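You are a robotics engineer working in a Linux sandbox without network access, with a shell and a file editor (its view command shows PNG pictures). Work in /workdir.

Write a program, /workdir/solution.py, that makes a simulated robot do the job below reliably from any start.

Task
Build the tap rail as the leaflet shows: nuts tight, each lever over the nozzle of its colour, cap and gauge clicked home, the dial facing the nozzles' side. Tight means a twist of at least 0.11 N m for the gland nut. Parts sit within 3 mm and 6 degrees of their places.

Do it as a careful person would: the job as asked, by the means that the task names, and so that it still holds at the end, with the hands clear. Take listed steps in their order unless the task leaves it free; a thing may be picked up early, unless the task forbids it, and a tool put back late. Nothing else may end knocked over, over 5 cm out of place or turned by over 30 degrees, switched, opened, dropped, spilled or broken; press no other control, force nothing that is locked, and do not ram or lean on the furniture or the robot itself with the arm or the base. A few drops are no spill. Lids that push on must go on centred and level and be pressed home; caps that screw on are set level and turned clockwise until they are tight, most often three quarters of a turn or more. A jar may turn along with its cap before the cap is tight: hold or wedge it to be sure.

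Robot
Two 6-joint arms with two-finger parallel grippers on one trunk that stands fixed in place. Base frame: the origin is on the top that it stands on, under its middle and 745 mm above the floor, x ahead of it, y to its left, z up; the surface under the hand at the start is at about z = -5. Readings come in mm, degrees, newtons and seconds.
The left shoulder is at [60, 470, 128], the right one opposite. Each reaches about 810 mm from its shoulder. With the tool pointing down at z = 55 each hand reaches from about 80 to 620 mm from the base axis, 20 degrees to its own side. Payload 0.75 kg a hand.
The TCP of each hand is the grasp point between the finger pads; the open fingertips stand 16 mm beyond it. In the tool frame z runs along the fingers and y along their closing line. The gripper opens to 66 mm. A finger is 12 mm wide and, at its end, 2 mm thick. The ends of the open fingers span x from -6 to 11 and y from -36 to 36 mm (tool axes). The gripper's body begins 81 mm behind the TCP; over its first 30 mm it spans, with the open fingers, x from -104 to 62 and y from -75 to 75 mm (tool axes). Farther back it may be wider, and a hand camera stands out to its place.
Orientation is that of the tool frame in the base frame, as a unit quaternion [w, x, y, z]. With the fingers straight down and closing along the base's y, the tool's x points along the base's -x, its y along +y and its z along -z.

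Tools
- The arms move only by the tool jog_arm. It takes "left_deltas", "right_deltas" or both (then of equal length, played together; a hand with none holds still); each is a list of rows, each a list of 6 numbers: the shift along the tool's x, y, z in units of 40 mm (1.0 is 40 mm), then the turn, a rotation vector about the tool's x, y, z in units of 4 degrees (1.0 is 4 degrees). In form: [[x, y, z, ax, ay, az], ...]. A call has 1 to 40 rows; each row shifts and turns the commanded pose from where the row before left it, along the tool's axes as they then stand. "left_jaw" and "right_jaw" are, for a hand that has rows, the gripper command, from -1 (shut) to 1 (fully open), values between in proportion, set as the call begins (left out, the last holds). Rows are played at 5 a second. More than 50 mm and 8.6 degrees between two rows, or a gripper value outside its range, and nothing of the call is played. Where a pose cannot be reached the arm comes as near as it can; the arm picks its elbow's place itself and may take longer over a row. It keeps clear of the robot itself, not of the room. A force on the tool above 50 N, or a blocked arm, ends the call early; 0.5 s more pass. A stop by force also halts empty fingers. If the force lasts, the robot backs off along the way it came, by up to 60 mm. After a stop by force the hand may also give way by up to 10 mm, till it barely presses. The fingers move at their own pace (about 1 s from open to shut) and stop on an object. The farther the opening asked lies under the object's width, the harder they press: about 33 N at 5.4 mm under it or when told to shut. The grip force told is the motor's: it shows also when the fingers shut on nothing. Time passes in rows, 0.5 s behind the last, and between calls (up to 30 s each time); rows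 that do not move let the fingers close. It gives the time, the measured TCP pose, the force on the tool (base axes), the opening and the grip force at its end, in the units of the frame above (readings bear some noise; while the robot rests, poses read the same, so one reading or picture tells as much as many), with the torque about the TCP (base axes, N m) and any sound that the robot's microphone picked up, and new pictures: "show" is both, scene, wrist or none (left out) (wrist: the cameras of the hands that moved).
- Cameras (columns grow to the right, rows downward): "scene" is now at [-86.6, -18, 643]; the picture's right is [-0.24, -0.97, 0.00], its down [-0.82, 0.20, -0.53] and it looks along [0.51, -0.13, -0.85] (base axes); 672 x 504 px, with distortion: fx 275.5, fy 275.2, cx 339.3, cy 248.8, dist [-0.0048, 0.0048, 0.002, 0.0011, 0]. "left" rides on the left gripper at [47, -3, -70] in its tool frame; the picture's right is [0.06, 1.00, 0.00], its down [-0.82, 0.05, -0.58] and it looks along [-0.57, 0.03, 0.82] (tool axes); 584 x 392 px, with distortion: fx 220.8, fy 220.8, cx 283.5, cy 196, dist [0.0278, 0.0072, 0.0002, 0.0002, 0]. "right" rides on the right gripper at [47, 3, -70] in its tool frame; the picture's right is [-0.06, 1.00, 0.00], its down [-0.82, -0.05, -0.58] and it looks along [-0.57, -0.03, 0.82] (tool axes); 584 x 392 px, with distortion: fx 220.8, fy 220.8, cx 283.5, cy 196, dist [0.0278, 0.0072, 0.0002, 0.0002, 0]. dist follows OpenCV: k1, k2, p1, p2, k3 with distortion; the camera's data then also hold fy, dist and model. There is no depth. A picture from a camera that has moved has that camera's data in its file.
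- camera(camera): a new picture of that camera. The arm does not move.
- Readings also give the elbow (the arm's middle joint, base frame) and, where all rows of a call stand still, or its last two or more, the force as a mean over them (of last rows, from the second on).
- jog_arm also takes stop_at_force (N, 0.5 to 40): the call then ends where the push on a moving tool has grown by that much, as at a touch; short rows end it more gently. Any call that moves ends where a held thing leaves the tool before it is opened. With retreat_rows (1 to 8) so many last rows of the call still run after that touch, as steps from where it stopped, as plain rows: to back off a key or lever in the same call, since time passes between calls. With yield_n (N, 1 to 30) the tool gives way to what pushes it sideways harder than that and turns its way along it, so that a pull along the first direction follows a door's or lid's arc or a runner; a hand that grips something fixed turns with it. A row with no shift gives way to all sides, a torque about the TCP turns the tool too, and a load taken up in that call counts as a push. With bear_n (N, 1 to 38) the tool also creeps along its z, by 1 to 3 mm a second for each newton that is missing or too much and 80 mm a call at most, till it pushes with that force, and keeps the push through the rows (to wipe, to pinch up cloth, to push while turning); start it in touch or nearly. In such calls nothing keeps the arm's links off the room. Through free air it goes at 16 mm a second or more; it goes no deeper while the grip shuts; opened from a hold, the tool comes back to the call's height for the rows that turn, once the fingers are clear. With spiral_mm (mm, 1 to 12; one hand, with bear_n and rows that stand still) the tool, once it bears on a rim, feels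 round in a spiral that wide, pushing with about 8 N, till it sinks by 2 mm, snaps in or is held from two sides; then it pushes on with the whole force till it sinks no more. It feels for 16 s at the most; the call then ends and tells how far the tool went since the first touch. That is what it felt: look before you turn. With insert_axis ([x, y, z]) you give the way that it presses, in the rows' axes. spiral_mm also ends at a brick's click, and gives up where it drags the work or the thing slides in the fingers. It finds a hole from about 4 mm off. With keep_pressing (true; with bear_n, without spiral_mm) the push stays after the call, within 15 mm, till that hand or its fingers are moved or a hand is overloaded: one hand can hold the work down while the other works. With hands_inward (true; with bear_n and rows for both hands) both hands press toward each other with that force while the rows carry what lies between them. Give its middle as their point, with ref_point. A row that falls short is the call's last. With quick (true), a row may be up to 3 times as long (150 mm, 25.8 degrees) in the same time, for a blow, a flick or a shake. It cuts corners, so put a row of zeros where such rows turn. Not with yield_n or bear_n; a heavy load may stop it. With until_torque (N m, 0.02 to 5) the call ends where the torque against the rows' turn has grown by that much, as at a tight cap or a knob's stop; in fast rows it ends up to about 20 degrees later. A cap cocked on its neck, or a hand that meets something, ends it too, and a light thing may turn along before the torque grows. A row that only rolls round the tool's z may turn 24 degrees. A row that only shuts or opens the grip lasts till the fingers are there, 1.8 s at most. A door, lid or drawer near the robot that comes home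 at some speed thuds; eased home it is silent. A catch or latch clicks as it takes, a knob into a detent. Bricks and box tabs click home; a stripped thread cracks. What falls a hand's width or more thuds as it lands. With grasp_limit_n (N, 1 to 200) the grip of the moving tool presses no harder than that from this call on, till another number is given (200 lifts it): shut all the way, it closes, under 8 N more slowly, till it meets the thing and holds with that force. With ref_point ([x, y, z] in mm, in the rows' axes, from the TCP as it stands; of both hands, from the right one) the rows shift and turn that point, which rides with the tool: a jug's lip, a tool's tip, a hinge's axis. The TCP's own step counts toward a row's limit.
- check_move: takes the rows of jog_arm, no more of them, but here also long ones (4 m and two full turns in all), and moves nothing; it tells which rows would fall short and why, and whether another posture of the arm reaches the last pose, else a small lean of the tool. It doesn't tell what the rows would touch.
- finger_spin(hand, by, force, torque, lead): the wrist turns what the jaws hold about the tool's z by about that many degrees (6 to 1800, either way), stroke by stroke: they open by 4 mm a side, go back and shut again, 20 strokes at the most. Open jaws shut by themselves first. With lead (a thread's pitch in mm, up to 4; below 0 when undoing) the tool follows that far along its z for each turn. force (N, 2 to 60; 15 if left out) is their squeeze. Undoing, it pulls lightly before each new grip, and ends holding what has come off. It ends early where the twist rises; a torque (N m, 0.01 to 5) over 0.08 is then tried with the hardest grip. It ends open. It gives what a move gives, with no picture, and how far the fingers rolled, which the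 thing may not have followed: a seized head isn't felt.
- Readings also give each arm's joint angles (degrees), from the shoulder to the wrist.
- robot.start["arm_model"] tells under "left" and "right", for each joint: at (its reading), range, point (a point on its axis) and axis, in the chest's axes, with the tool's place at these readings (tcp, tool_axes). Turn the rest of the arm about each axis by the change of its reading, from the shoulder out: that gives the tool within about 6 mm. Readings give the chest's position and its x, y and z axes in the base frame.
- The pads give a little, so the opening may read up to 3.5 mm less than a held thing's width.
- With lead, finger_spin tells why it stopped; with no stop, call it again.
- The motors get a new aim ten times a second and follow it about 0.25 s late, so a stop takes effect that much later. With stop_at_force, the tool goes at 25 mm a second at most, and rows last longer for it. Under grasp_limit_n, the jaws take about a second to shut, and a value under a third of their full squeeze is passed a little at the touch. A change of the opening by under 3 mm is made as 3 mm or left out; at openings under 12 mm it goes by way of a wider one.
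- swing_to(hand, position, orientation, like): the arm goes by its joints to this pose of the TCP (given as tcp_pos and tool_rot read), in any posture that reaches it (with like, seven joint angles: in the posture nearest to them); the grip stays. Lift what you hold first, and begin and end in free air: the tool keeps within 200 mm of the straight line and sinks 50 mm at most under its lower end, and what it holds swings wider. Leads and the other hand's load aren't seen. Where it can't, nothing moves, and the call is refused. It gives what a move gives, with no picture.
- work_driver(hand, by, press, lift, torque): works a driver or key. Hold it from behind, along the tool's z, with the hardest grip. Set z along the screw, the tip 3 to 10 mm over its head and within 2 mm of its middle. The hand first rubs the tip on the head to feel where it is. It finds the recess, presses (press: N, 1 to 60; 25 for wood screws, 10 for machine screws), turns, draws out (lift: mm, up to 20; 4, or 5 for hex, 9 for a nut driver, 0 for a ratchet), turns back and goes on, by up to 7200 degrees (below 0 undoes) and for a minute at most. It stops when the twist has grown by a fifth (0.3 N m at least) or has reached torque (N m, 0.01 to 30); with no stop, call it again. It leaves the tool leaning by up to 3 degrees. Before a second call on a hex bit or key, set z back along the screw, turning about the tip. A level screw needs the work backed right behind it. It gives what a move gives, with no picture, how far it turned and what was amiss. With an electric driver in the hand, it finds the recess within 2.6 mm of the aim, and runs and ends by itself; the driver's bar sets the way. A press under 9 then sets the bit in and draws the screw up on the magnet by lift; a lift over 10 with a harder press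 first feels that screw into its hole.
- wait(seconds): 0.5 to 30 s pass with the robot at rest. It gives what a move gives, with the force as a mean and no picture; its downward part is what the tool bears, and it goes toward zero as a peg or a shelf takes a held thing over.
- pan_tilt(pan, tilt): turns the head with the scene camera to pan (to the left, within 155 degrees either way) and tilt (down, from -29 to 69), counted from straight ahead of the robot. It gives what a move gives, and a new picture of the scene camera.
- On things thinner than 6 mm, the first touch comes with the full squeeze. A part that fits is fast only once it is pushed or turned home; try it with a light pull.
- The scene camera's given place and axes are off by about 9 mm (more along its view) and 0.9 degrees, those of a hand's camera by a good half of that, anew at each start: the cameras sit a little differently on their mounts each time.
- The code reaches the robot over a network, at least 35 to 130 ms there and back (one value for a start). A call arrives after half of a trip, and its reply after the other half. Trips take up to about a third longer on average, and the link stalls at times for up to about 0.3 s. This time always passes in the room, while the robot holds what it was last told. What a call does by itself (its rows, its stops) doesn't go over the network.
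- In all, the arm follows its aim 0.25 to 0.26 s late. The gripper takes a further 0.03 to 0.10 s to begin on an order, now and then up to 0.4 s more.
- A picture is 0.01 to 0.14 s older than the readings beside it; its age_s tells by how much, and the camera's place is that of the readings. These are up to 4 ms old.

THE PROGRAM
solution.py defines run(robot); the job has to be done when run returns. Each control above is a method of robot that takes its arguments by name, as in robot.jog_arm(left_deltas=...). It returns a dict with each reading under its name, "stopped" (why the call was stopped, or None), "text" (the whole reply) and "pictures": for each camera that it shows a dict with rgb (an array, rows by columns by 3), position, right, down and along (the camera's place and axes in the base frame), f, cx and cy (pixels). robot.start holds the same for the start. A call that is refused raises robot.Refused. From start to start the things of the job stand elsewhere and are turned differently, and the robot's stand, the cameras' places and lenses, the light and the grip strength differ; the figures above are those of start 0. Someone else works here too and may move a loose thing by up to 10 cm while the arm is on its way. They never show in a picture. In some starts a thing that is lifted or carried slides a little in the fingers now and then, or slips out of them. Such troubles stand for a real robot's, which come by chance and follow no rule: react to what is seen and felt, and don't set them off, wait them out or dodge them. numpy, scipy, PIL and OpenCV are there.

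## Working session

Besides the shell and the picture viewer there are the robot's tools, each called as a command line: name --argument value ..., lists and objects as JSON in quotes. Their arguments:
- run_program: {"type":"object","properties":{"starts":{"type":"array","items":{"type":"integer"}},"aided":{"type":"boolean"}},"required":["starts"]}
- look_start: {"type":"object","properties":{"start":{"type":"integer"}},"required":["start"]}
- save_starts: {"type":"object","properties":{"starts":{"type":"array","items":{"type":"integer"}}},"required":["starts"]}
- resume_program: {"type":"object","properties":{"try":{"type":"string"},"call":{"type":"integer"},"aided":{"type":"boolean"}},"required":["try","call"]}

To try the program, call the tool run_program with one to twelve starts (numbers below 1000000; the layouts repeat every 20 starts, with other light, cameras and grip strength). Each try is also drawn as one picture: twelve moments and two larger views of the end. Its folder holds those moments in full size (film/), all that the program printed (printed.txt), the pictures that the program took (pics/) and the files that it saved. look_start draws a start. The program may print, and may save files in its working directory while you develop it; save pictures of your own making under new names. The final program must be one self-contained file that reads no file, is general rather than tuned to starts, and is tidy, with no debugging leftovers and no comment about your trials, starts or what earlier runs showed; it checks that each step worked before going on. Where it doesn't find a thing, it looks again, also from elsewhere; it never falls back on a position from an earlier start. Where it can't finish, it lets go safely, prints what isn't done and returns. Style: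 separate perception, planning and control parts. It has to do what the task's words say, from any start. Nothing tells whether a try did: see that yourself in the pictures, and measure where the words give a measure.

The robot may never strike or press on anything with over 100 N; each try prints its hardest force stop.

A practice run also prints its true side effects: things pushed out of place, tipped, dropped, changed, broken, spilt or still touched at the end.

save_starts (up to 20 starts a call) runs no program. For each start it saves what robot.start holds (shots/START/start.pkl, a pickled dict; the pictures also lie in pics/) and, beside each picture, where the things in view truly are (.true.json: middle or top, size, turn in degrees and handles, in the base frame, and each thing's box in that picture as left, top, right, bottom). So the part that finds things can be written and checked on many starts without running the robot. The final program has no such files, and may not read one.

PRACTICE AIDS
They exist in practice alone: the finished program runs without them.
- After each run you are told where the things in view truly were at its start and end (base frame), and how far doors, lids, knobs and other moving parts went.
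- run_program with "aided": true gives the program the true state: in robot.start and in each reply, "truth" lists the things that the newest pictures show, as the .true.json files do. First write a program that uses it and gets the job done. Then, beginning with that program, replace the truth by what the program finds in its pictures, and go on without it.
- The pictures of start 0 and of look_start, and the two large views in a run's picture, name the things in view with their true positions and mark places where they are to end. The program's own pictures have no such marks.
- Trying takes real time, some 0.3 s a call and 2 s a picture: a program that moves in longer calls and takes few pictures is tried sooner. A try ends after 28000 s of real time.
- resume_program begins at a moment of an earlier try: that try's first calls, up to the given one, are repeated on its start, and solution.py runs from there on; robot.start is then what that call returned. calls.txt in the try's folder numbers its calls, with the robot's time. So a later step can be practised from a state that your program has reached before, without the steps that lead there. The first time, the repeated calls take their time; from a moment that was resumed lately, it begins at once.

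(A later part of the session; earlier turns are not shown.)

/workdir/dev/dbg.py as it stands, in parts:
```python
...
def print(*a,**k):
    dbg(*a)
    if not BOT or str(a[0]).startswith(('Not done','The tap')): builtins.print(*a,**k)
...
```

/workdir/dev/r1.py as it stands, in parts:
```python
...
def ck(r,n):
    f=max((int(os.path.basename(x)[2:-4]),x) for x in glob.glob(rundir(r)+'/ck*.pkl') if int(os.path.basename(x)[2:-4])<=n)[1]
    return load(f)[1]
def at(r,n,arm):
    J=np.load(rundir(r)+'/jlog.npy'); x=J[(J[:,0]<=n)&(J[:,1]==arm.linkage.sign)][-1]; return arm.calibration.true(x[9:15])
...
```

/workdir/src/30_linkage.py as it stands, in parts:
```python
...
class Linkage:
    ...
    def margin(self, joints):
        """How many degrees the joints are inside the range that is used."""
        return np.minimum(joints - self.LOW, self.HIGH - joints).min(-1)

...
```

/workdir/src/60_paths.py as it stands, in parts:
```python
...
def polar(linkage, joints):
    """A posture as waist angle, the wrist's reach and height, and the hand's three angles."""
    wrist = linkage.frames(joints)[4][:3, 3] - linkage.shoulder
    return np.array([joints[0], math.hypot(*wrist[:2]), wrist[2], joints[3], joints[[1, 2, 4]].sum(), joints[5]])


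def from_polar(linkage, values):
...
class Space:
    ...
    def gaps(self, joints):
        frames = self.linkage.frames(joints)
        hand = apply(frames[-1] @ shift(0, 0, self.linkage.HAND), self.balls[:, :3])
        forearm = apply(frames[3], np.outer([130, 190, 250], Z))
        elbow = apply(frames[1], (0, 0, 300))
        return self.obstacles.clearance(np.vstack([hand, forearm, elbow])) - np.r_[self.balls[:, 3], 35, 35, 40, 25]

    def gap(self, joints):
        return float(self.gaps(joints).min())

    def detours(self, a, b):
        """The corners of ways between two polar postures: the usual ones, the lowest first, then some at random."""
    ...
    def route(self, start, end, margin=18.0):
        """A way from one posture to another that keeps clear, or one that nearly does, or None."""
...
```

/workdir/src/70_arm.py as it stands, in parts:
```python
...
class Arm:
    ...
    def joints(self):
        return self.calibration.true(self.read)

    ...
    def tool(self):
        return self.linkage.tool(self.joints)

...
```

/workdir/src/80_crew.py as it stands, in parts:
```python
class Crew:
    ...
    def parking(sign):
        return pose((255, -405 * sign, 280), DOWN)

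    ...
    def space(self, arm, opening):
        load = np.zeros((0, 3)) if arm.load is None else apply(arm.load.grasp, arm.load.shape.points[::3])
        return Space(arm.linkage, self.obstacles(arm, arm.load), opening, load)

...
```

```bash
cd /workdir && cat src/00_head.py src/27_kinds.py src/30_linkage.py src/50_bench.py; cat dev/r1.py dev/drop.py dev/S dev/SB
```

```text
import collections
import contextlib
import copy
import itertools
import math

import cv2
import numpy as np
from scipy.spatial import cKDTree
from scipy.spatial.transform import Rotation


# Where a part can be pinched: a closing line of None is any line across its axis. The depths say
# how far the fingertips may reach beyond the point, the best first. A rough hold only serves to
# carry the part to another place on the table.
Hold = collections.namedtuple("Hold", "point closing width depths rough", defaults=[False])


class Kind:
    """A sort of part.

    hue is that of its colour (None for grey). rests are the turns in which it lies on a level
    floor, the most useful first, and leans those in which it may lean on something. In its twin
    poses it is the same as before; after one of its mix_ups, each a pivot and a turn, it only
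    looks much the same.
    """

    def __init__(self, name, shape, hue, rests, leans, twins, mix_ups, holds):
        self.name, self.shape, self.hue, self.twins, self.holds = name, shape, hue, twins, holds
        self.rests, self.leans = ([pose(matrix=rotation(v)) for v in turns] for turns in (rests, leans))
        self.round, self.fine_holds = holds[0].closing is None, [hold for hold in holds if not hold.rough]
        self.middle = (shape.points.min(0) + shape.points.max(0)) / 2
        self.radius = np.linalg.norm(shape.points - self.middle, axis=1).max()
        self.mix_ups = mix_ups + [(self.middle, 25 * axis) for axis in (X, -X, Y, -Y)]
        lattice = self.middle + np.array(list(itertools.product(range(-39, 40, 3), repeat=3)))
        core = lattice[shape.clearance(lattice) < -2]
        self.core = core[::1 + 2 * (len(core) // 400)]

    def standing(self, attitude, spot):
        """The pose with that attitude whose bulk is over spot and whose lowest point is level with it."""
        turned = pose(matrix=attitude[:3, :3])
        foot = np.r_[apply(turned, self.core).mean(0)[:2], apply(turned, self.shape.points)[:, 2].min()]
        return pose(spot - foot) @ turned

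    def attitudes(self, place):
        """The rests with each side down that there is; a round part keeps down the side that it has."""
        spins = [turn(Z, 90 - heading(place[2, :3]))] if self.round else self.twins
        return [rest @ spin for rest in self.rests for spin in spins]

    def settled(self, place):
        """The pose tipped about its middle into the nearest of the rests."""
        nearest = max((attitude[2, :3] for attitude in self.attitudes(place)), key=place[2, :3].dot)
        return place @ pose(self.middle, alignment(nearest, place[2, :3])) @ pose(-self.middle)


def yaws(step):
    return [turn(Z, angle) for angle in range(0, 360, step)]


def lever_kind(colour, hue):
    return Kind(f"{colour} lever", LEVER, hue,
                rests=[(0, 0, 0), (4, 90, 4)], leans=[(18, 0, 0), (-18, 0, 0), (0, 35, 0), (0, -35, 0)],
                twins=[np.eye(4), shift(0, 0, 14) @ turn(Y, 180)],
                mix_ups=[((0, -18, 7), v) for v in (180 * Z, 90 * Y, 50 * Y, -50 * Y)],
                holds=[Hold((0, 0, 7), X, 19.9, (5.5, 3.5, 2)), Hold((0, -29, 7), X, 12.6, (5.5, 3), True),
                       Hold((0, -14, 7), Z, 14, (6, 3), True), Hold((0, -18, 7), Y, 55.6, (4, 2), True)])


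RAIL, LEVER = rail_shape(), lever_shape()
OVERTURNS = [180 * X, 90 * X, -90 * X, 90 * Y, -90 * Y]
PLUG = Kind("taper plug", plug_shape(), 63,
            rests=[(0, 0, 0), (86.5, 0, 0)], leans=[(62, 0, 0), (105, 0, 0)], twins=yaws(180),
            mix_ups=[((0, 0, 24), v) for v in (180 * X, 30 * Z, 60 * Z, 90 * Z, 120 * Z, 150 * Z)],
            holds=[Hold((0, 0, 36), None, 12, (9, 7, 5, 3.5)), Hold((0, 0, 18), None, 20, (7, 4), True),
                   Hold((0, 0, 27.5), Z, 55, (4, 2), True)])
NUT = Kind("gland nut", nut_shape(), None,
           rests=[(0, 0, 0), (90, 0, 0), (180, 0, 0)], leans=[(27, 0, 0), (55, 0, 0)], twins=yaws(15),
           mix_ups=[((0, 0, 7), 180 * X)], holds=[Hold((0, 0, 7), None, 36, (5.5, 3.5, 2))])
CAP = Kind("blanking cap", cap_shape(), 37,
           rests=[(0, 0, 0), (90, 0, 0), (180, 0, 0)], leans=[(35, 0, 0)], twins=yaws(15),
           mix_ups=[((0, 0, 10), v) for v in OVERTURNS], holds=[Hold((0, 0, 9), None, 22.2, (6, 4, 2.5))])
GAUGE = Kind("pressure gauge", gauge_shape(), 66,
             rests=[(90, 0, 0), (-90, 0, 0)],
             leans=[(72, 0, 0), (108, 0, 0), (88, 16, -16), (88, -16, 16), *np.outer([70, 100, 130, 165], Y)],
             twins=[np.eye(4)], mix_ups=[(DIAL_HEIGHT * Z, v) for v in [180 * Z, *np.outer(range(10, 360, 20), Y)]],
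             holds=[Hold(DIAL_HEIGHT * Z, X, 48.5, (7, 5, 3)), Hold((0, 0, 60), Y, 22, (9,))]
             + [Hold(DIAL_HEIGHT * Z, rotation(Y * angle) @ X, 48.5, (7, 3, -2), True) for angle in range(-60, 61, 20)])
LEVERS = [lever_kind("red", 7), lever_kind("yellow", 80), lever_kind("blue", -125)]
KIT = collections.Counter([PLUG, NUT] * len(BOSSES) + LEVERS + [CAP, GAUGE])


class Part:
    """A part and its pose. While it is held it has a hold, and a grasp: its pose in the tool's frame."""

    def __init__(self, kind, place, seat=None):
        self.kind, self.shape, self.pose = kind, kind.shape, place
        self.grasp, self.hold, self.seat = None, None, seat
        self.fast, self.adjustments, self.sunk = False, 0, 0.0

    @property
    def middle(self):
        return apply(self.pose, self.kind.core).mean(0)


class Seat:
    """A place on a landmark that takes a part from above.

    A part that is more than its play off the middle is stopped at the height rim; else it sinks to home.
    """

    def __init__(self, kind, base, x, y, rim, home, play):
        self.kind, self.base, self.x, self.y, self.rim, self.home, self.play = kind, base, x, y, rim, home, play
        self.droop = shift(0, 0.7, 0.7) @ turn(X, 5.3) if kind in LEVERS else np.eye(4)

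    def pose(self, yaw=0.0):
        return self.base.pose @ shift(self.x, self.y, self.home) @ turn(Z, yaw)

    def holds(self, part):
        """Whether a part is down in the seat, and upright."""
        error = self.error(part)
        return error[2] < 3.5 and np.linalg.norm(error[3:5]) < 9

    def error(self, part):
        """The shift and turn by which a part, or the nearest of its twins, is off the seat."""
        errors = [difference(inverse(self.pose()) @ part.pose @ twin, np.eye(4)) for twin in self.kind.twins]
        return min(errors, key=lambda error: np.linalg.norm(error[3:]))


# ----------------------------------------------------------------------------
# The robot: its joints, and the outline and bulk of its hands.
# ----------------------------------------------------------------------------

DOWN = np.diag([-1.0, 1.0, -1.0])
FULL_OPENING = 66.0
FINGERTIP = 17.5
PAD_X = 3.0
HAND_EYE, HAND_GAZE = np.array([47.0, 0, -70]), unit([-0.57, 0, 0.82])


class Linkage:
    """One arm's waist, shoulder, elbow, forearm roll, wrist pitch and wrist roll."""

    LINKS = [(0, 0, 0), (0, 0, 0), (60, 0, 300), (0, 0, 0), (0, 0, 300), (0, 0, 0)]
    AXES = [Z, Y, Y, Z, Y, Z]
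    HAND = 199.7
    LOW = np.array([-150, -70, 32, -120, 14, -168])
    HIGH = np.array([150, 64, 168, 120, 120, 168])

    def __init__(self, side):
        self.sign = 1 if side == "right" else -1
        self.shoulder = np.array([60.0, -470.0 * self.sign, 128.0])

    def frames(self, joints):
        frame, result = pose(self.shoulder), []
        for link, axis, angle in zip(self.LINKS, self.AXES, joints):
            frame = frame @ pose(link, rotation(axis * angle))
            result.append(frame)
        return result

    def tool(self, joints):
        return self.frames(joints)[-1] @ shift(0, 0, self.HAND)

    def joints(self, tools, stretch=598.5):
        """The joint angles, elbow up, that bring the tool to each pose, or as near as the wrist may stretch."""
        wrist = tools[..., :3, 3] - self.HAND * tools[..., :3, 2] - self.shoulder
        x, y, z = np.moveaxis(wrist, -1, 0)
        upper, lower, crank = math.hypot(60, 300), 300.0, math.atan2(60, 300)
        span = np.minimum(np.linalg.norm(wrist, axis=-1), min(stretch, upper + lower))
        inner = np.arccos(np.clip((upper ** 2 + span ** 2 - lower ** 2) / (2 * upper * span), -1, 1))
        outer = np.arccos(np.clip((span ** 2 - upper ** 2 - lower ** 2) / (2 * upper * lower), -1, 1))
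        waist, shoulder, elbow = np.arctan2(y, x), np.arctan2(np.hypot(x, y), z) - inner - crank, outer + crank
        rows = np.moveaxis(tools[..., :3, :3], (-2, -1), (0, 1))
        outward, across = (np.cos(a) * rows[0] + np.sin(a) * rows[1] for a in (waist, waist + np.pi / 2))
        under, along = (np.cos(a) * outward - np.sin(a) * rows[2]
                        for a in (shoulder + elbow, shoulder + elbow - np.pi / 2))
        hand = np.arctan2(across[2], under[2]), np.arccos(along[2].clip(-1, 1)), np.arctan2(along[1], -along[0])
        return np.degrees(np.stack([waist, shoulder, elbow, *hand], -1))

    def margin(self, joints):
        """How many degrees the joints are inside the range that is used."""
        return np.minimum(joints - self.LOW, self.HIGH - joints).min(-1)

    def jacobian(self, joints):
        """The tool's shift (mm) and turn (degrees) for each degree of each joint."""
        frames = self.frames(joints)
        axes = np.array([frame[:3, :3] @ axis for frame, axis in zip(frames, self.AXES)])
        levers = apply(frames[-1], (0, 0, self.HAND)) - np.array(frames)[:, :3, 3]
        return np.c_[np.radians(np.cross(axes, levers)), axes].T

    def sag(self, joints):
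        """The moment of the arm's weight on each joint, as a share of that at full stretch."""
        pitch = np.radians([joints[1], joints[1] + joints[2]])
        frames = self.frames(joints)
        hand = frames[-1][:3, 2]
        forward = hand @ rotation(Z * joints[0])[:, 0]
        elbow = 0.85 * np.sin(pitch[1]) + 0.15 * forward
        return np.array([0, 0.6 * np.sin(pitch[0] + 0.18) + 0.4 * elbow, elbow, 0,
                         np.cross(hand, -Z) @ frames[4][:3, 1], 0])


def finger_corners(opening, side):
    """Corners of a finger as its camera sees them: outer edge, the tip's two ends, inner edge."""
    corners = np.array([(14.5, 12.6, -12), (8.4, -0.1, 17.5), (-1.9, -0.1, 17.6), (-19.5, 4.2, -38)])
    return (corners + Y * 0.51 * opening) * [1, side, 1]


def finger_outline(opening):
    shape = Shape()
    for side in (1, -1):
        outer, front, back, inner = finger_corners(opening, side)
        shape.line(outer, front, 16, side)
        shape.line(front, back, 5, side)
        shape.line(back, inner, 26, side)
    return shape


def hand_balls(opening):
    """Rows of x, y, z and radius in the tool frame that stand for the fingers and the gripper."""
    balls = []
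    for z in (17.5, 13, 8, 2, -5, -13, -22, -32, -44, -56, -70):
        back, front, thick = (np.interp(-z, [-17.5, 12, 48], v) for v in
                              ([-3, -12, -27], [9, 16, 28], [2.5, 12.6, 24]))
        for x in np.linspace(back, front, 3 if z > 0 else 5):
            for y in itertools.product((-1, 1), (0.51 * opening, 0.51 * opening + thick)):
                balls.append((x, y[0] * y[1], z, 0 if z > 0 else 1.5))
    balls += [(x, y, -93, 14) for x in (-12, 12) for y in range(-66, 67, 22)]
    balls += [(50, 0, -80, 19), (35, 0, -112, 16), (-55, 0, -115, 16), (0, 0, -135, 42), (0, 0, -195, 46)]
    balls += [(x, y, z, 21) for x, z in ((-80, -132), (-106, -124)) for y in (-18, 18)]
    return np.array(balls, float)


def find_large(shape, view, middle, half_size, headings):
    """The best fit of a large thing anywhere in a rectangle of the table."""
    places = [pose(middle, rotation(Z * yaw)) for yaw in headings]
    starts = likely_places(shape, [view], places, grid(*half_size, 8), 6, slack=5.5, apart=12)
    if headings[-1] - headings[0] > 170:
        starts += [start @ turn(Z, 180) for start in starts]
    fits = [fit(shape, [view], start, spread([20, 20, 4, 1, 1, 6]), (4, 3, 2.5, 2, 1.5)) for start in starts]
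    return max(fits, key=lambda found: found.support)


def find_near(shape, view, guess, reach, headings=(-3, 0, 3), clutter=None):
    """The best fit of a large thing that stands within about reach mm of guess."""
    places = [guess @ turn(Z, yaw) for yaw in headings]
    starts = [likely_places(shape, [view], [place], grid(reach, reach, 3), 1, slack=4)[0] for place in places]
    fits = [fit(shape, [view], start, spread([8, 8, 8, 2, 2, 2]), WIDE[2:], clutter) for start in starts]
    return max(fits, key=lambda found: found.support * min(found.length, 600))


def find_fingers(view, opening):
    """Where the fingers stand in a view whose camera is placed in the tool's frame."""
    shape, prior = finger_outline(opening), spread([7, 7, 7, 0.6, 0.6, 0.6])
    fits = [fit(shape, [view], shift(x, 0, 0), prior, (24, 18, 14) + WIDE) for x in (0, -8, 8)]
    return max(fits, key=lambda found: found.support)


class Bench:
    """What is known of the things on the table."""

    def __init__(self, rail, boards, leaflet):
        self.rail, self.boards, self.leaflet = rail, boards, leaflet
        self.parts, self.lost, self.failed_grips = [], [], []
        x, y, _, _, top = HOLDERS["right"][0]
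        self.gauge_holder = Seat(GAUGE, boards["right"], x, y, top, BOARD_TOP, 1.0)

    @property
    def table(self):
        return self.rail.pose[2, 3]

    @property
    def frame(self):
        """The middle of the work place, between the boards, with y toward the left one."""
        left, right = (self.boards[side].pose[:3, 3] for side in ("left", "right"))
        return level(pose((left + right) / 2, rotation(Z * (heading(left - right) - 90))), self.table)

    def obstacles(self, without=None):
        result = robot_shape().add(room_shape(), self.frame)
        for thing in [self.rail, self.leaflet, *self.boards.values(), *self.parts]:
            if thing is not without:
                result.add(thing.shape, thing.pose)
        return result

    def grounded(self, kind, place):
        """A loose part's pose, let down or raised onto the table or a board if it is nearly there."""
        lowest = apply(place, kind.shape.points)[:, 2].min() - self.table
        rise = min(-lowest, BOARD_TOP - lowest, key=abs)
        return shift(0, 0, rise * (abs(rise) < 4)) @ place

    def face_up(self, place):
        """The likelier of a lever's twin poses: its top is up, or turned away from the board that it tumbled off."""
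        outward = min((place[:3, 3] - board.pose[:3, 3] for board in self.boards.values()), key=np.linalg.norm)
        return max((place @ twin for twin in LEVERS[0].twins), key=lambda twin: twin[:3, 2] @ (unit(outward) + 2 * Z))

    def seated_on(self, landmark):
        return [part for part in self.parts if part.seat is not None and part.seat.base is landmark]

    def captive(self, part):
        """Whether a seated part is held in by another that is fast on top of it."""
        return any(other.fast and other.seat.x == part.seat.x and other.seat.home > part.seat.home
                   for other in self.seated_on(part.seat.base))

    def move(self, landmark, place):
        """Takes a landmark, with the parts that are seated on it, to be at another place."""
        step = level(place, self.table) @ inverse(landmark.pose)
        for thing in [landmark, *self.seated_on(landmark)]:
            thing.pose = step @ thing.pose

    def spare(self, kind):
        """The parts of a kind that are yet to be put on the rail."""
        return [part for part in self.parts if part.kind is kind and part not in self.seated_on(self.rail)]

    def assembly(self, landmark):
        """A landmark's shape with the parts that are seated on it."""
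        shape = Shape().add(landmark.shape)
        for part in self.seated_on(landmark):
            shape.add(part.shape, inverse(landmark.pose) @ part.pose, edges=part.kind is NUT and part.fast)
        return shape

    def note(self, part):
        """Adds a newly found part. Where a loose one was taken to be, it replaces it or is left out."""
        core = apply(part.pose, part.kind.core)
        for other in self.parts:
            if other.seat is None and np.mean(other.shape.clearance(apply(inverse(other.pose), core)) < 0) > 0.3:
                if part.kind is other.kind or part.kind in self.missing():
                    self.parts[self.parts.index(other)] = part
                return
        self.parts.append(part)

    def forget(self, part):
        """Takes a part to be no longer where it was last seen."""
        self.parts.remove(part)
        self.lost.append(part)

    @contextlib.contextmanager
    def trying(self, tool):
        """Notes a pose of the hand as one to shun if the work there meets a setback."""
        try:
            yield
        except Setback:
            self.failed_grips.append(tool)
            raise

    def missing(self):
        return KIT - collections.Counter(part.kind for part in self.parts)

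    def hiding_places(self):
        """Spots where a part hardly stands out against what is behind it: in the holders and on the rail."""
        spots = [apply(self.boards[side].pose, (x, y, 0)) for side in HOLDERS for x, y, *_ in HOLDERS[side]]
        return spots + list(apply(self.rail.pose, [(x, y, 0) for x in range(-125, 126, 50) for y in (-22, 22)]))


def first_look(view):
    """The rail, the boards and the leaflet as the head's camera shows them, or None if it doesn't."""
    half_turn, landmarks = range(0, 180, 5), []
    for shape, middle, half_size, headings in [(RAIL, (290, 0, 0), (180, 240), half_turn),
                                               (board_shape(HOLDERS["left"]), (300, 290, 0), (200, 200), half_turn),
                                               (board_shape(HOLDERS["right"]), (300, -290, 0), (200, 200), half_turn),
                                               (leaflet_shape(), (480, 0, 0), (160, 240), range(-130, -49, 3))]:
        found = find_large(shape, view, middle, half_size, headings)
        if found.support < 0.3:
            return None
        landmarks.append(Landmark(shape, level(found.pose)))
    rail, left, right, leaflet = landmarks
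    return Bench(rail, {"left": left, "right": right}, leaflet)
from c2 import *
def ck(r,n):
    f=max((int(os.path.basename(x)[2:-4]),x) for x in glob.glob(rundir(r)+'/ck*.pkl') if int(os.path.basename(x)[2:-4])<=n)[1]
    return load(f)[1]
def at(r,n,arm):
    J=np.load(rundir(r)+'/jlog.npy'); x=J[(J[:,0]<=n)&(J[:,1]==arm.linkage.sign)][-1]; return arm.calibration.true(x[9:15])
if __name__=='__main__':
  job=ck('27_4',382); arm=job.crew.arms['right']; q=at('27_4',382,arm); e=arm.linkage.joints(job.crew.parking(1)); sp=job.crew.space(arm,66)
  print(q,e,arm.linkage.tool(q)[:3,3],sp.gap(q),sp.gap(e),polar(arm.linkage,q),polar(arm.linkage,e))
  a,b=polar(arm.linkage,q),polar(arm.linkage,e)
  for h in range(0,200,15):
    j=from_polar(arm.linkage,a+[0,0,h,0,0,0]); g=sp.gaps(j); print(h,j,g.min().round(),g.argmin()-len(sp.balls),apply(inverse(job.crew.bench.frame),arm.linkage.tool(j)[:3,3]))
  print(sp.route(q,e) is None)


DROPS=[]; RNG=[]; LIMIT=3600
def _play4(s,rows,*a,**k):
    if not RNG: RNG.append(np.random.default_rng(int(abs(BOT.start['pictures']['scene']['rgb'].astype(int).sum()))))
    if s.load is not None and len(rows)>6 and len(DROPS)<4 and s.load.kind.shape not in DROPS and any(f.name=='travel' for f in traceback.extract_stack()) and RNG[0].random()<(.45 if s.load.kind in(CAP,GAUGE) else .33):
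        DROPS.append(s.load.kind.shape); n=RNG[0].integers(2,len(rows)-1)
        _play(s,rows[:n]); _play(s,rows[n:n+1]+[[0.]*6],s.opening+9); dbg('DROP',s.load.kind.name,apply(inverse(JOB.crew.bench.rail.pose),s.tool[:3,3])); _play(s,[[0.]*6]*3,0)
        s.aim, s.rows_played = s.read, math.inf; s._forget_command(); s.take_over()
        raise Setback('dropped on purpose')
    return _play3(s,rows,*a,**k)
Arm._play=_play4
#!/bin/sh
# S run start from to [drop pattern]
awk -v a=$3 -v b=$4 '$1>=a && $1<=b' /workdir/runs/$(printf %03d $1)_start$2/log.txt | grep -v "${5:-END\| low }" | cut -c1-190
#!/bin/sh
# SB run : setbacks of all starts
for d in /workdir/runs/$(printf %03d $1)_start*; do echo "== $(basename $d) $(tail -1 $d/log.txt 2>/dev/null | cut -c1-60)"; grep -B1 SETBACK $d/log.txt 2>/dev/null | grep -v "^--" | sed 's/_play < _play2 < _play3 < //; s/ < bring < advance < do//' | cut -c1-140 | head -${2:-12}; grep CHANGED $d/log.txt 2>/dev/null | cut -c1-130 | head -3; done
```

```bash
cd /workdir/dev && ./S 38 158 125 150 | head -40; ls ../runs/038_start158 | head -30; cat > q1.py <<'E'
from r1 import *
job=ck('38_158',146); 
for side,arm in job.crew.arms.items():
    q=at('38_158',146,arm); print(side,q.round(1),arm.linkage.tool(q)[:3,3].round(), arm.linkage.margin(q))
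arm=job.crew.arms['left']; q=at('38_158',146,arm)
e=arm.linkage.joints(job.crew.parking(-1)); sp=job.crew.space(arm,30)
print(sp.gap(q),sp.gap(e),polar(arm.linkage,q),polar(arm.linkage,e), from_polar(arm.linkage,polar(arm.linkage,q)))
print(sp.route(q,e) is None)
E
python q1.py
```

```text
125 reached err [-0.3 0.4 0.0 -0.1 0.2 -0.1] F [0.7 0.6 3.2] T -0.07 w 28.00 roll -41
127   ! jog_arm stopped in row 7 (left hand): the held thing left the tool; the commanded pose is now the measured one
127 plug of the blue tap: stopped in row 7 (left hand): the held thing left the tool; the commanded pose is now the measured one
127 SETBACK _play < _play2 < _play3 < _play4 < follow < slide < pick < bring < advance < do
128 plug of the blue tap: the taper plug slipped out of the fingers
128 SETBACK lose < check_grip < free_hand < advance < do
131 check seat taper plug (0.02)
137 identify [25.5 581.5 -4.2] ((tap 0.39 21) (gla 0.30 1) (yel 0.57 47) (bla 0.36 8) (pre 0.23 -35))
138 identify [28.9 605.3 -4.2] ((tap 0.60 91) (gla 0.29 -4) (yel 0.47 40) (bla 0.18 -21) (pre 0.17 -58))
138 found taper plug q 0.60 91 [25.1 582.0 6.7] yaw53 tilt86 T[-0.6 -3.7 -1.5] yaw-122 tilt87
138 MOVE taper plug [11.5 591.6 7.8] left hold (0 0 36) tilts 46 40 open 28 to [161.7 -54.9 24.8] seat cost 10.32 cpu 144
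139 locate taper plug q 0.63 108 [-1.9 -2.3 -2.7 0.0 -0.1 0.3] yaw53 tilt87 T[1.4 -1.3 1.3] yaw-122 tilt87
140 locate taper plug q 0.66 146 [0.3 -0.6 -0.4 0.1 -0.1 -0.1] yaw53 tilt87 T[1.0 -0.8 1.7] yaw-122 tilt87
143 reached err [-0.2 0.4 0.5 -0.4 -0.3 -0.1] F [-0.1 0.3 2.2] T -0.05 w 28.30 roll -7
145 in hand taper plug q 0.72 161 [-2.6 -0.3 2.7 -0.3 -5.6 -0.8] yaw50 tilt80 T[1.4 -1.2 2.3] yaw-115 tilt80
146 plug of the blue tap: no free way for the left arm
146 SETBACK travel < look_from < insert < set_in < bring < advance < do
148 plug of the blue tap: no free way for the left arm
148 SETBACK travel < look_from < put < put_away < free_hand < advance < do
150 plug of the blue tap: no free way for the left arm
150 SETBACK travel < look_from < put < put_away < free_hand < advance < do
calls.txt
ck120.pkl
ck155.pkl
ck165.pkl
ck176.pkl
ck186.pkl
ck196.pkl
ck207.pkl
ck217.pkl
ck227.pkl
ck238.pkl
ck56.pkl
ck78.pkl
film
film.png
jlog.npy
log.txt
notes0056.pkl
notes0078.pkl
notes0120.pkl
notes0155.pkl
pics
printed.txt
solution.py
left [131.5   4.3 131.4 -10.   89.6  -9.8] [-15. 607.  70.] 18.523542787855774
right [ 18.8 -28.5 107.4  -0.2 101.   18.2] [ 254. -405.  278.] 19.022474041519146
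21.395017425552282 143.94472284585524 [131.48 292.05  79.88  -9.97 225.34  -9.76] [-18.43 205.55 351.7    0.   180.   -18.43] [131.48   4.34 131.36  -9.97  89.64  -9.76]
True
```

```bash
cd /workdir/dev && sed -n '/def robot_shape/,$p' ../src/25_models.py; cat >> q1.py <<'E'
a,b=polar(arm.linkage,q),polar(arm.linkage,e)
for k,corners in enumerate(sp.detours(a,b)):
    if k>7: break
    path=[]
    for p,qq in zip(corners,corners[1:]):
        count = math.ceil(np.abs((qq - p) / [2.5, 18, 12, 7, 5, 12]).max())
        path += [from_polar(sp.linkage, p + (qq - p) * (k + 1) / count) for k in range(count)]
    g=[sp.gaps(j) for j in path]; m=np.array([x.min() for x in g]); i=m.argmin()
    print(k,sp.linkage.margin(path).min().round(1),m.min().round(1),i,len(path),g[i].argmin()-len(sp.balls),path[i].round(),sp.linkage.tool(path[i])[:3,3].round())
E
python q1.py | tail -8
```

```text
def robot_shape():
    """What stands of the robot on the table: the head's pole and the arms' feet."""
    s = Shape()
    s.cone(62, -10, 62, 25)
    s.cone(40, 25, 40, 650)
    for y in (-470, 470):
        s.box((-140, y - 110, -10), (176, y + 110, 4))
        s.cone(104, 0, 104, 22, 0, shift(60, y, 0))
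        s.cone(76, 22, 76, 165, 0, shift(60, y, 0))
    return s


def keep_out_shape():
    """The room around its pole and its feet into which the robot lets no hand go."""
    s = robot_shape()
    for y in (-470, 470):
        s.cone(110, 0, 110, 86, 0, shift(60, y, 0))
        s.cone(86, 86, 86, 165, 0, shift(60, y, 0))
    return s


def room_shape():
    """The table under the middle of the work place, and the bounds that the arms stay within."""
    s = Shape()
    s.box((-1000, -1000, -100), (1000, 1000, 0))
    s.box((345, -1000, 0), (1000, 1000, 1000))
    for y in (-1000, 710):
        s.box((-1000, y, 0), (1000, y + 290, 1000))
    return s


def plug_shape():
    """A plug. Its stem ends in a flat key whose long side runs along y, like the plug's bore."""
    s = Shape()
    s.cone(8.5, 0, 10, 24, 8)
    s.cone(5.95, 24, 5.95, 45, 7)
    for radius, z, count in (8.5, 0, 18), (10, 24, 24), (5.95, 24, 10), (5.95, 45, 14):
        s.ring(radius, z, count)
    s.box((-3.2, -4.4, 45), (3.2, 4.4, 55))
    s.rectangle((-3.2, -4.4), (3.2, 4.4), 55, [7, 9])
    for x, y in itertools.product((-3.2, 3.2), (-4.4, 4.4)):
        s.line((x, y, 45), (x, y, 55), 4)
    return s


def nut_shape():
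    s = Shape()
    s.cone(18, 0, 18, 12.2, 4)
    s.cone(18, 12.2, 16.65, 14)
    for radius, z, count in (17.9, 0, 32), (18, 12.2, 32), (16.65, 14, 32), (6.55, 14, 20):
        s.ring(radius, z, count)
    s.ring(14, 0, 28, 1, turn(X, 180))
    return s


def cap_shape():
    s = Shape()
    s.cone(11.1, 0, 11.1, 15.6, 6)
    s.cone(11.1, 15.6, 9.7, 18.8)
    s.cone(9.7, 18.8, 3, 20)
    for radius, z, count in (11.1, 0, 24), (11.1, 15.6, 24), (9.7, 18.8, 20):
        s.ring(radius, z, count)
    s.ring(6.6, 0, 18, 1, turn(X, 180))
    return s


def lever_shape():
    """A lever, with its hole about z and its handle toward -y."""
    s = Shape()
    s.box((-9.95, -10, 0), (9.95, 9.8, 14))
    s.box((-6.2, -45.8, 0), (6.2, -10, 14))
    side = [(9.95, 9.8), (9.95, -8.8), (5.85, -15), (6.8, -45.8)]
    plan = side + [(-x, y) for x, y in side[::-1]]
    for z in (0.25, 13.75):
        s.loop([(x, y, z) for x, y in plan], [7, 3, 10, 5, 10, 3, 7, 7])
    hole = [(-3.85, -5.15, 0), (3.85, -5.15, 0), (3.85, 5.15, 0), (-3.85, 5.15, 0)]
    for frame in shift(0, 0, 14), turn(Y, 180):
        s.loop(apply(frame, hole), [4, 5], 1)
    return s


def gauge_shape():
    """The gauge, with z from the tip of its stem upward and its dial toward -y."""
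    s, body = Shape(), shift(0, 0, DIAL_HEIGHT) @ turn(X, -90)
    s.cone(24, -6.3, 24, 10.4, 6, body)
    s.cone(25.1, -9.8, 25.1, -6.3, 2, body)
    for radius, z, count in (22.4, -10, 44), (23.8, -11.3, 12), (25.2, -9.8, 36), (25.1, -6.3, 36), (24, 10.4, 44):
        s.ring(radius, z, count, 0, body)
    s.cone(6.05, 0, 6.05, 15.9, 6)
    s.cone(9.1, 15.9, 9.1, 24, 4)
    s.cone(5, 24, 5, 28)
    for radius, z, count in (6.05, 0, 12), (9.1, 15.9, 16), (9.1, 24, 16):
        s.ring(radius, z, count)
    return s
0 18.7 -63.1 19 60 -2 [ 82. -12. 129.  -7.  93. -13.] [107. 628. 127.]
1 0.0 -93.5 41 88 -2 [ 89. -16.  92.  -7. 120. -12.] [ 85. 681. 314.]
2 0.0 -103.5 44 93 -2 [ 89. -14.  84.  -7. 120. -12.] [ 86. 701. 339.]
3 0.0 -110.8 47 99 -2 [ 89. -12.  78.  -7. 120. -12.] [ 86. 717. 360.]
4 0.0 -88.6 48 99 -2 [ 87. -17.  82.  -7. 120. -12.] [ 95. 693. 360.]
5 0.0 -88.6 52 107 -2 [ 87. -17.  82.  -7. 120. -12.] [ 95. 693. 360.]
6 0.0 -88.6 52 107 -2 [ 87. -17.  82.  -7. 120. -12.] [ 95. 693. 360.]
7 0.0 -88.6 57 117 -2 [ 87. -17.  82.  -7. 120. -12.] [ 95. 693. 360.]
```

```bash
cd /workdir/dev && ./S 38 124 655 760 "END\| low \|identify" | cut -c1-170 | head -70
```

```text
655 in hand blanking cap q 0.64 77 [-0.5 0.3 1.6 -0.1 -0.4 0.1] yaw1 tilt1 T[-0.5 -1.1 2.8] yaw135 tilt0
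657 DROP blanking cap [-120.6 -1.9 94.7]
659 blanking cap, clicked home: dropped on purpose
659 SETBACK _play4 < follow < travel < look_from < insert < set_in < bring < advance < do
660 blanking cap, clicked home: the blanking cap slipped out of the fingers
660 SETBACK lose < check_grip < free_hand < advance < do
662 check seat blanking cap (-0.05)
668 found blanking cap q 0.60 137 [160.8 87.7 2.0] yaw-132 tilt89 T[-0.8 -0.5 0.8] yaw-132 tilt90
668 MOVE blanking cap [166.7 82.5 2.2] right hold (0 0 9) tilts 17 18 open 38.20 to [271.7 -50.6 1.9] table cost 14.11 cpu 299
672 locate blanking cap q 0.62 59 [0.2 0.6 -0.9 0.2 0.2 -0.1] yaw-132 tilt89 T[-1.0 -1.1 1.7] yaw-132 tilt90
673 locate blanking cap q 0.59 69 [0.0 0.7 -0.8 0.0 0.0 -0.3] yaw-132 tilt89 T[-1.0 -1.7 2.5] yaw-132 tilt90
676 reached err [-0.5 -0.1 0.3 0.0 0.1 0.2] F [-1.2 -7.4 1.7] T 0.03 w 37.80 roll -60
678 in hand blanking cap q 0.68 87 [-1.3 -0.3 1.9 0.1 -0.8 0.0] yaw-132 tilt89 T[0.4 -4.1 4.1] yaw-132 tilt90
679 in hand blanking cap q 0.58 62 [-0.2 -0.0 0.5 0.0 -0.1 0.1] yaw-150 tilt90 T[0.0 -5.5 3.0] yaw-150 tilt91
686 locate blanking cap q 0.12 -34 [3.6 -2.3 -0.1 -0.0 -0.0 -0.4] yaw-150 tilt90 T[7.0 4.1 1.2] yaw-150 tilt90
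686 blanking cap, clicked home: the blanking cap is no longer where it was
686 SETBACK lose < locate < put < bring < advance < do
689 check seat blanking cap (-0.02)
695 found blanking cap q 0.53 89 [296.3 -51.1 -2.1] yaw-64 tilt90 T[-0.9 -1.8 5.0] yaw-150 tilt90
695 MOVE blanking cap [289.2 -54.5 -2.0] right hold (0 0 9) tilts 45 45 open 38.20 to [185.8 16.1 24.9] seat cost 11.11 cpu 310
697 locate blanking cap q 0.54 49 [1.7 -1.2 2.8 -0.0 0.1 1.3] yaw-63 tilt90 T[-2.6 -0.4 2.3] yaw-150 tilt90
698 locate blanking cap q 0.47 39 [-2.0 0.1 0.5 0.0 -0.0 -0.9] yaw-64 tilt90 T[-0.6 -0.6 1.8] yaw-150 tilt90
701 reached err [0.5 -0.7 0.1 -0.2 -0.3 -0.1] F [-1.6 -3.9 1.8] T -0.13 w 38.60 roll 115
703 in hand blanking cap q 0.48 34 [-1.8 -0.5 -0.2 -2.0 5.0 2.0] yaw-65 tilt84 T[-1.4 -0.5 -0.6] yaw-149 tilt92
704 in hand blanking cap q 0.39 17 [-0.1 0.1 0.8 -0.3 1.1 0.2] yaw-163 tilt1 T[-1.1 -0.8 1.7] yaw-76 tilt94
705 in hand blanking cap q 0.44 27 [-0.0 0.0 -0.1 -0.0 -0.2 -0.2] yaw-163 tilt1 T[-1.2 -0.7 1.5] yaw-76 tilt94
712 hop 0 11.57
713 in hand blanking cap q 0.43 25 [-0.0 0.0 -0.2 0.1 -0.6 -0.2] yaw-163 tilt1 T[-0.5 0.0 1.0] yaw-77 tilt94
717 hop 1 11.75
718 in hand blanking cap q 0.44 27 [0.1 -0.1 0.2 0.1 0.7 -0.0] yaw-163 tilt0 T[-1.2 -0.2 1.7] yaw-77 tilt94
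724 hop 2 11.36
725 in hand blanking cap q 0.42 22 [0.1 -0.1 0.7 0.2 1.4 -0.2] yaw-163 tilt1 T[-0.8 -1.0 2.5] yaw-76 tilt94
731 hop 3 11.34
732 in hand blanking cap q 0.40 18 [0.6 0.0 1.1 0.7 3.5 -0.7] yaw-162 tilt3 T[0.0 -0.8 2.3] yaw-78 tilt94
739 hop 4 10.89
740 in hand blanking cap q 0.38 16 [-7.5 -0.1 3.4 -1.6 -13.0 3.3] yaw-166 tilt14 T[-1.6 1.3 10.3] yaw-79 tilt94
744 hop 5 2.91
747 inspect blanking cap q 0.37 10 [1.9 -1.0 -3.4 0.8 1.9 -164.9] yaw32 tilt0 T[-2.0 0.7 13.3] yaw-69 tilt90
749 base s 0.64 1025 [-0.5 0.3 0.9 -0.1 -0.1 0.0]
749 inspect blanking cap q 0.35 22 [2.4 -1.1 8.6 -2.0 0.8 -166.6] yaw30 tilt2 T[-2.2 0.3 1.3] yaw-69 tilt90
750 base s 0.69 904 [0.0 -0.1 0.6 -0.0 -0.2 0.1]
750 inspect blanking cap q 0.34 24 [2.2 -0.9 8.6 -2.2 0.7 -166.7] yaw30 tilt2 T[-2.2 0.5 1.3] yaw-69 tilt90
750 sits blanking cap [-0.5 2.2 3.8 0.3 -1.0 0.0]
750 blanking cap, clicked home: the blanking cap is not in its seat
750 SETBACK lose < inspect < leave < set_in < bring < advance < do
752 check seat blanking cap (0.39)
```

```bash
cd /workdir && cat src/55_parts.py
```

```text
def best_views(views, point, count):
    """The nearest of the views that show the surroundings of a point."""
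    around = point + 14 * np.array([X, -X, Y, -Y])
    showing = [view for view in views if view.shows(view.project(around)).all()]
    return sorted(showing, key=lambda view: distance(view.eye, point))[:count]


def likeness(tints, hue):
    """How like the hue each tint is, from 0 to 1."""
    depth = np.clip((np.abs(tints) - 0.1) / 0.15, 0, 1)
    return 1 - depth if hue is None else depth * np.exp(-(wrap(np.angle(tints, deg=True) - hue) / 32) ** 2)


def seen_tints(points, views, clutter):
    tints = [np.zeros(1)]
    for view in views:
        pixels = view.project(points)
        tints.append(view.tints(pixels[view.shows(pixels) & ~clutter.hides(points, view.eye, skin=1.5)]))
    return np.concatenate(tints)


def crowding(pixels, normals, others, other_normals, lengths):
    """How many of the other edges run through each edge point."""
    across, along = (way @ others.T - (way * pixels).sum(1)[:, None] for way in (normals, normals[:, ::-1] * [-1, 1]))
    nearness = np.maximum(1 - (along / 4.5) ** 2 - (across / 2.5) ** 2, 0) * (normals @ other_normals.T) ** 2
    return nearness ** 2 @ lengths / 4.8


def dial_agreement(place, view, clutter):
    """How well the gauge's nearer face suits its pose, from -1 to 1: only the dial is pale and bears figures."""
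    eye = apply(inverse(place), view.eye) - DIAL_HEIGHT * Z
    angles, face = np.radians(np.arange(0, 360, 4)), math.copysign(10.2, eye[1])
    circle = np.c_[np.cos(angles), 0 * angles, np.sin(angles)]
    points = apply(place, np.vstack([radius * circle for radius in (10, 12, 14)]) + (0, face, DIAL_HEIGHT))
    pixels = view.project(points)
    if not view.shows(pixels).all() or clutter.hides(points, view.eye, skin=1.5).any():
        return 0.0
    light = np.log(view.sample(pixels.reshape(3, -1, 2))[..., 1] + 12)
    figures = np.std(light - (np.roll(light, 6, 1) + np.roll(light, -6, 1)) / 2)
    dial = np.clip(figures / 0.06 - 1, 0, 1) * np.clip(2.5 - 5 * abs(view.tints(pixels).mean()), 0, 1)
    frontal = np.clip(6 * (abs(eye[1]) - 10.2) / np.linalg.norm(eye) - 1, 0, 1)
    return frontal * (2 * dial - 1 if face < 0 else -dial)


Finding = collections.namedtuple("Finding", "kind pose quality merit")


class Scene:
    """Some views of a spot, with the things there that are known already; a loose part must rest on them."""

    def __init__(self, views, known, spot, loose=True):
        self.views, self.solids, self.lines, self.loose = views, known.near(spot, 70), [], loose
        for view in views:
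            _, pixels, normals, lengths, _ = visible_outline(self.solids, np.eye(4), view)
            parts = np.linspace(-0.4, 0.4, 5)[:, None, None] * normals[:, ::-1] * [-1, 1] * lengths[:, None]
            self.lines.append(((pixels + parts).reshape(-1, 2), np.tile(normals, (5, 1)), np.tile(lengths / 5, 5)))

    def judge(self, kind, place):
        """How well a part in this pose accounts for the edges and colours that nothing else accounts for."""
        explained = outline = 1e-6
        for view, lines in zip(self.views, self.lines):
            _, pixels, normals, lengths, polarity = visible_outline(kind.shape, place, view, self.solids)
            if len(pixels):
                offset, trust = view.nearest_edges(pixels, normals, polarity, 1.5)
                lengths = np.minimum(lengths, 5.0)
                own = lengths / np.maximum(crowding(pixels, normals, pixels, normals, lengths), 1)
                own *= np.clip(1 - crowding(pixels, normals, *lines), 0, 1)
                explained += own @ (trust * np.clip(2 - 1.4 * np.abs(offset), 0, 1))
                outline += own.sum()
        colour = likeness(seen_tints(apply(place, kind.core), self.views, self.solids), kind.hue).mean()
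        quality = explained / outline + 0.3 * (colour - 0.7)
        quality -= self.unrest(kind, place) if self.loose else 0
        if kind is GAUGE:
            quality += 0.18 * np.clip(sum(dial_agreement(place, view, self.solids) for view in self.views), -1, 1)
        return Finding(kind, place, quality, (quality - 0.3) * outline)

    def unrest(self, kind, place):
        """How unlikely it is that a part lies so: sunk in or afloat, leaning, or free to topple."""
        middle = apply(place, kind.core).mean(0)
        points = apply(place, kind.shape.points) - middle
        gap = self.solids.clearance(middle + points).min()
        lean = angle_between(place[2, :3], kind.settled(place)[2, :3])
        tips = [rotation(10 * yaw[:3, 0]) for yaw in yaws(45) if lean > 5]
        fall = max((self.solids.clearance(middle + points @ tip).min() - gap for tip in tips), default=0)
        return 0.04 * max(abs(gap) - 2.5, 0) + 0.045 * min(lean / 6, 1) + 0.1 * np.clip(fall - 0.3, 0, 0.6)

    def fitted(self, kind, start, tipping):
        prior = spread([6, 6, 4, tipping, tipping, 15])
        return self.judge(kind, fit(kind.shape, self.views, start, prior, (5, 4, 3, 2.5, 2, 1.5), self.solids).pose)

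    def refine(self, kind, starts):
        """The best fit from any of these poses, lying freely or flat."""
        findings = []
        for start in starts:
            flat = kind.settled(start)
            findings.append(self.fitted(kind, start, 0.4 if angle_between(start[2, :3], flat[2, :3]) < 1 else 12))
        best = max(findings, key=lambda finding: finding.merit)
        findings += [self.fitted(kind, kind.settled(best.pose), 0.4), self.fitted(kind, best.pose, 12)]
        return max(findings, key=lambda finding: finding.merit)

    def unmix(self, found):
        """The finding, or a better one among the poses that look much the same."""
        for _ in range(3):
            starts = [found.pose @ pose(pivot, rotation(v)) @ pose(np.negative(pivot)) for pivot, v in found.kind.mix_ups]
            starts += [pose(3.5 * way) @ found.pose for way in (X, -X, Y, -Y)]
            other = self.refine(found.kind, starts)
            gain, found = other.merit - found.merit, max(found, other, key=lambda finding: finding.merit)
            if gain < 15 or found.merit < 0:
                break
        return found


def find_part(kind, views, spot, known, hunches=()):
    """The best fit of a part of this kind that lies, any way up, near a spot on the table."""
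    reach = 16 + 0.55 * kind.radius
    shifts, starts = np.vstack([grid(reach, reach, 3.5) + floor * Z for floor in (0, BOARD_TOP)]), list(hunches)
    for attitude in kind.rests + kind.leans:
        step = 360 if kind.round and abs(attitude[2, 2]) > 0.99 else 15 if kind.radius > 22 else 30
        places = [kind.standing(yaw @ attitude, spot) for yaw in yaws(step)]
        starts += likely_places(kind.shape, views, places, shifts, 4 if attitude is kind.rests[0] else 2)
    scene = Scene(views, known, spot)
    return scene.unmix(scene.refine(kind, starts))


def identify(kinds, views, spot, known):
    """The finding of whichever of these kinds lies at a spot on the table, or None."""
    views = best_views(views, spot + 18 * Z, 3)
    tints = seen_tints(spot + grid(24, 24, 3) + 18 * Z, views[:1], known.near(spot, 70))
    shares = {kind: likeness(tints, kind.hue).mean() for kind in kinds}
    likely = [kind for kind in kinds if views and (kind is GAUGE or shares[kind] > 0.02)
              and shares[kind] == max(shares[other] for other in kinds if other.shape is kind.shape)]
    findings = [find_part(kind, views, spot, known) for kind in likely]
    dbg("identify", spot, [(f.kind.name[:3], f.quality, round(f.merit)) for f in findings])
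    return max((f for f in findings if f.quality > 0.48 and f.merit > 88), key=lambda f: f.merit, default=None)


class Traces:
    """The edges and colours in some views that belong to no known thing, laid onto the table."""

    HEIGHT = 20

    def __init__(self, views, bench):
        self.spots = apply(bench.frame, grid(340, 660, 6)) + self.HEIGHT * Z
        self.tree, self.views, self.marks = cKDTree(self.spots), views, []
        self.seen, self.tried = np.zeros(len(self.spots)), np.zeros(len(self.spots), bool)
        known = bench.obstacles()
        for view in views:
            (contrast, direction), lattice = view.crests(), np.argwhere(~view.covered[::2, ::2])[:, ::-1] * 2
            sharp, coloured = contrast > 4.5, lattice[np.abs(view.tints(lattice)) > 0.35]
            pixels = np.vstack([np.argwhere(sharp)[:, ::-1], coloured, view.centre])
            ends, on_boards = (view.on_plane(pixels, bench.table + z + 4) for z in (0, BOARD_TOP))
            for board in bench.boards.values():
                inside = np.all(np.abs(apply(inverse(board.pose), on_boards)[:, :2]) < (88, 98), axis=1)
                ends[inside] = on_boards[inside]
            bare = ~known.hides(ends, view.eye, skin=-3.5)
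            self.marks.append((ends[bare], np.r_[direction[sharp], np.zeros(len(coloured) + 1)][bare]))
            self.seen += view.shows(view.project(self.spots)) * view.sharpness(self.spots)

    def strongest(self):
        """The untried spot with the most marks around it, and their amount; a straight line hardly counts."""
        sums = np.zeros((3, len(self.spots)))
        for view, (ends, directions) in zip(self.views, self.marks):
            marks = ends + (view.eye - ends) * ((self.spots[0, 2] - ends[:, 2:]) / (view.eye[2] - ends[:, 2:]))
            pairs = self.tree.sparse_distance_matrix(cKDTree(marks), 32, output_type="ndarray")
            size = view.sharpness(marks) * np.linalg.norm(marks - view.eye, axis=1) / view.focal[0] / 3
            weight, direction = size[pairs["j"]] * (1 - (pairs["v"] / 32) ** 2), directions[pairs["j"]]
            sums += [np.bincount(pairs["i"], weight * v, len(self.spots)) for v in (1, direction.real, direction.imag)]
        amount = (sums[0] - 0.9 * np.hypot(*sums[1:])) * ~self.tried / (self.seen + 0.5)
        best = amount.argmax()
        self.tried |= np.linalg.norm(self.spots - self.spots[best], axis=1) < 22
        return self.spots[best] - self.HEIGHT * Z, amount[best]

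    def explain(self, part):
        solid = Shape().add(part.shape, part.pose)
        for k, (view, (ends, directions)) in enumerate(zip(self.views, self.marks)):
            bare = ~solid.hides(ends, view.eye, skin=-4.5)
            self.marks[k] = ends[bare], directions[bare]


def refind(part, view, bench):
    """The finding of a loose part that should still be about where it was."""
    kind, middle = part.kind, part.middle
    place, flat = bench.grounded(kind, part.pose), bench.grounded(kind, kind.settled(part.pose))
    tipping = 0.5 if angle_between(place[2, :3], flat[2, :3]) < 2 else 5
    scene, lever = Scene([view], bench.obstacles(part), middle), carry(middle - part.pose[:3, 3])
    shifts = np.array([pose(3 * way) for way in (0 * X, X, -X, Y, -Y)])
    turned = [pose(middle, rotation(Z * angle)) @ pose(-middle) @ place for angle in (0, -10, 10)]
    if kind is PLUG:
        turned += [place @ turn(Z, angle) for angle in (-60, -30, 30, 60, 90)]
    best = None
    for starts, tip, spin in (shifts @ place, tipping, 2), (turned, tipping, 20), (shifts @ flat, 0.5, 2):
        prior = lever.T @ spread([5, 5, 1, tip, tip, spin]) @ lever
        fits = [fit(part.shape, [view], start, prior, NEAR, scene.solids) for start in starts]
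        found = max((scene.judge(kind, each.pose) for each in fits), key=lambda finding: finding.merit)
        if best is None or found.merit > best.merit + 0.04 * abs(best.merit) + 4:
            best = found
    return best


def find_seated(part, views, bench):
    """The finding of a part that should be in its seat, but may be turned or stand proud."""
    seat, best = part.seat, None
    scene, yaw = Scene(views, bench.obstacles(part), part.middle, loose=False), seat.error(part)[5]
    spins = range(0, 180, 20) if part.kind is PLUG else [0] if part.kind.round else [0, -8, 8, -20, 20]
    prior = spread([0.7, 0.7, *((2, 3) if part.kind in LEVERS else (1, 1.5)), 1.5, 12], seat.pose())
    heights, ways = np.arange(0, seat.rim - seat.home + 2, 5.5), [yaw, yaw + 180] if part.kind is GAUGE else [yaw]
    for height, way in itertools.product(heights, ways):
        starts = [shift(0, 0, height) @ seat.pose(way + spin) @ seat.droop for spin in spins]
        fits = [fit(part.shape, views, start, prior, NEAR, scene.solids) for start in starts]
        found = max((scene.judge(part.kind, each.pose) for each in fits), key=lambda finding: finding.merit)
        if best is None or found.merit > 1.2 * max(best.merit, 0) + 12:
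            best = found
    return best


def squared_up(grasp, hold):
    """The grasp after the closing pads have centred the part and turned it square to them."""
    closing = grasp[1, :3]
    wanted = unit(closing * [1, 1, 0]) if hold.closing is None else hold.closing * np.sign(closing @ hold.closing)
    grasp = grasp @ pose(hold.point, alignment(wanted, closing)) @ pose(np.negative(hold.point))
    return shift(0, -apply(grasp, hold.point)[1], 0) @ grasp


def find_in_hand(part, view):
    """The finding of a held part in a view whose camera is placed in the tool's frame."""
    point = apply(part.grasp, part.hold.point)
    scene, lever = Scene([view], Shape(), point, loose=False), carry(point - part.grasp[:3, 3])
    doubt = np.diag([2.0, 0.4, 2.0, 0.6, 4.0, 0.6]) ** 2
    roll = part.grasp[:3, :3] @ (8 * Z if part.hold.closing is None else 3 * Y * (part.kind is GAUGE))
    doubt[3:, 3:] += np.outer(roll, roll)
    slides, best = (-4, 0, 4), None
    slid = itertools.product(slides, [0], slides, [0], (-12, 0, 12), [0])
    cocked = itertools.product(slides, [0], slides, (-20, 20), (-15, 0, 15), [0])
    for steps, looseness, enough in ([[0] * 6], 0, 0.7), (slid, 0, 0.48), (cocked, 5, 0):
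        prior = lever.T @ np.linalg.inv(doubt + np.diag([0, 0, 0, looseness, 0, looseness]) ** 2) @ lever
        for step in steps:
            start = nudge(pose(point), step) @ pose(-point) @ part.grasp
            found = scene.judge(part.kind, fit(part.shape, [view], start, prior, WIDE[1:]).pose)
            if best is None or found.merit > 1.15 * best.merit + 10 + 4 * looseness:
                best = found
        if best.quality > enough:
            break
    return best


def nozzle_colours(views, rail):
    """The kinds of lever that go with the coloured collars of the nozzles, from the spigot's end on."""
    known = Shape().add(RAIL, rail.pose)
    collar = [(8.1 * math.cos(angle), -18, 19.5 + 8.1 * math.sin(angle)) for angle in np.linspace(0.3, 2.84, 9)]
    tints = [seen_tints(apply(rail.pose @ shift(x, 0, 0), collar), views, known) for x in BOSSES]
    dbg("colours", [[likeness(t, kind.hue).mean() for kind in LEVERS] for t in tints])
    return max(itertools.permutations(LEVERS),
               key=lambda kinds: sum(likeness(seen, kind.hue).mean() for seen, kind in zip(tints, kinds)))
```

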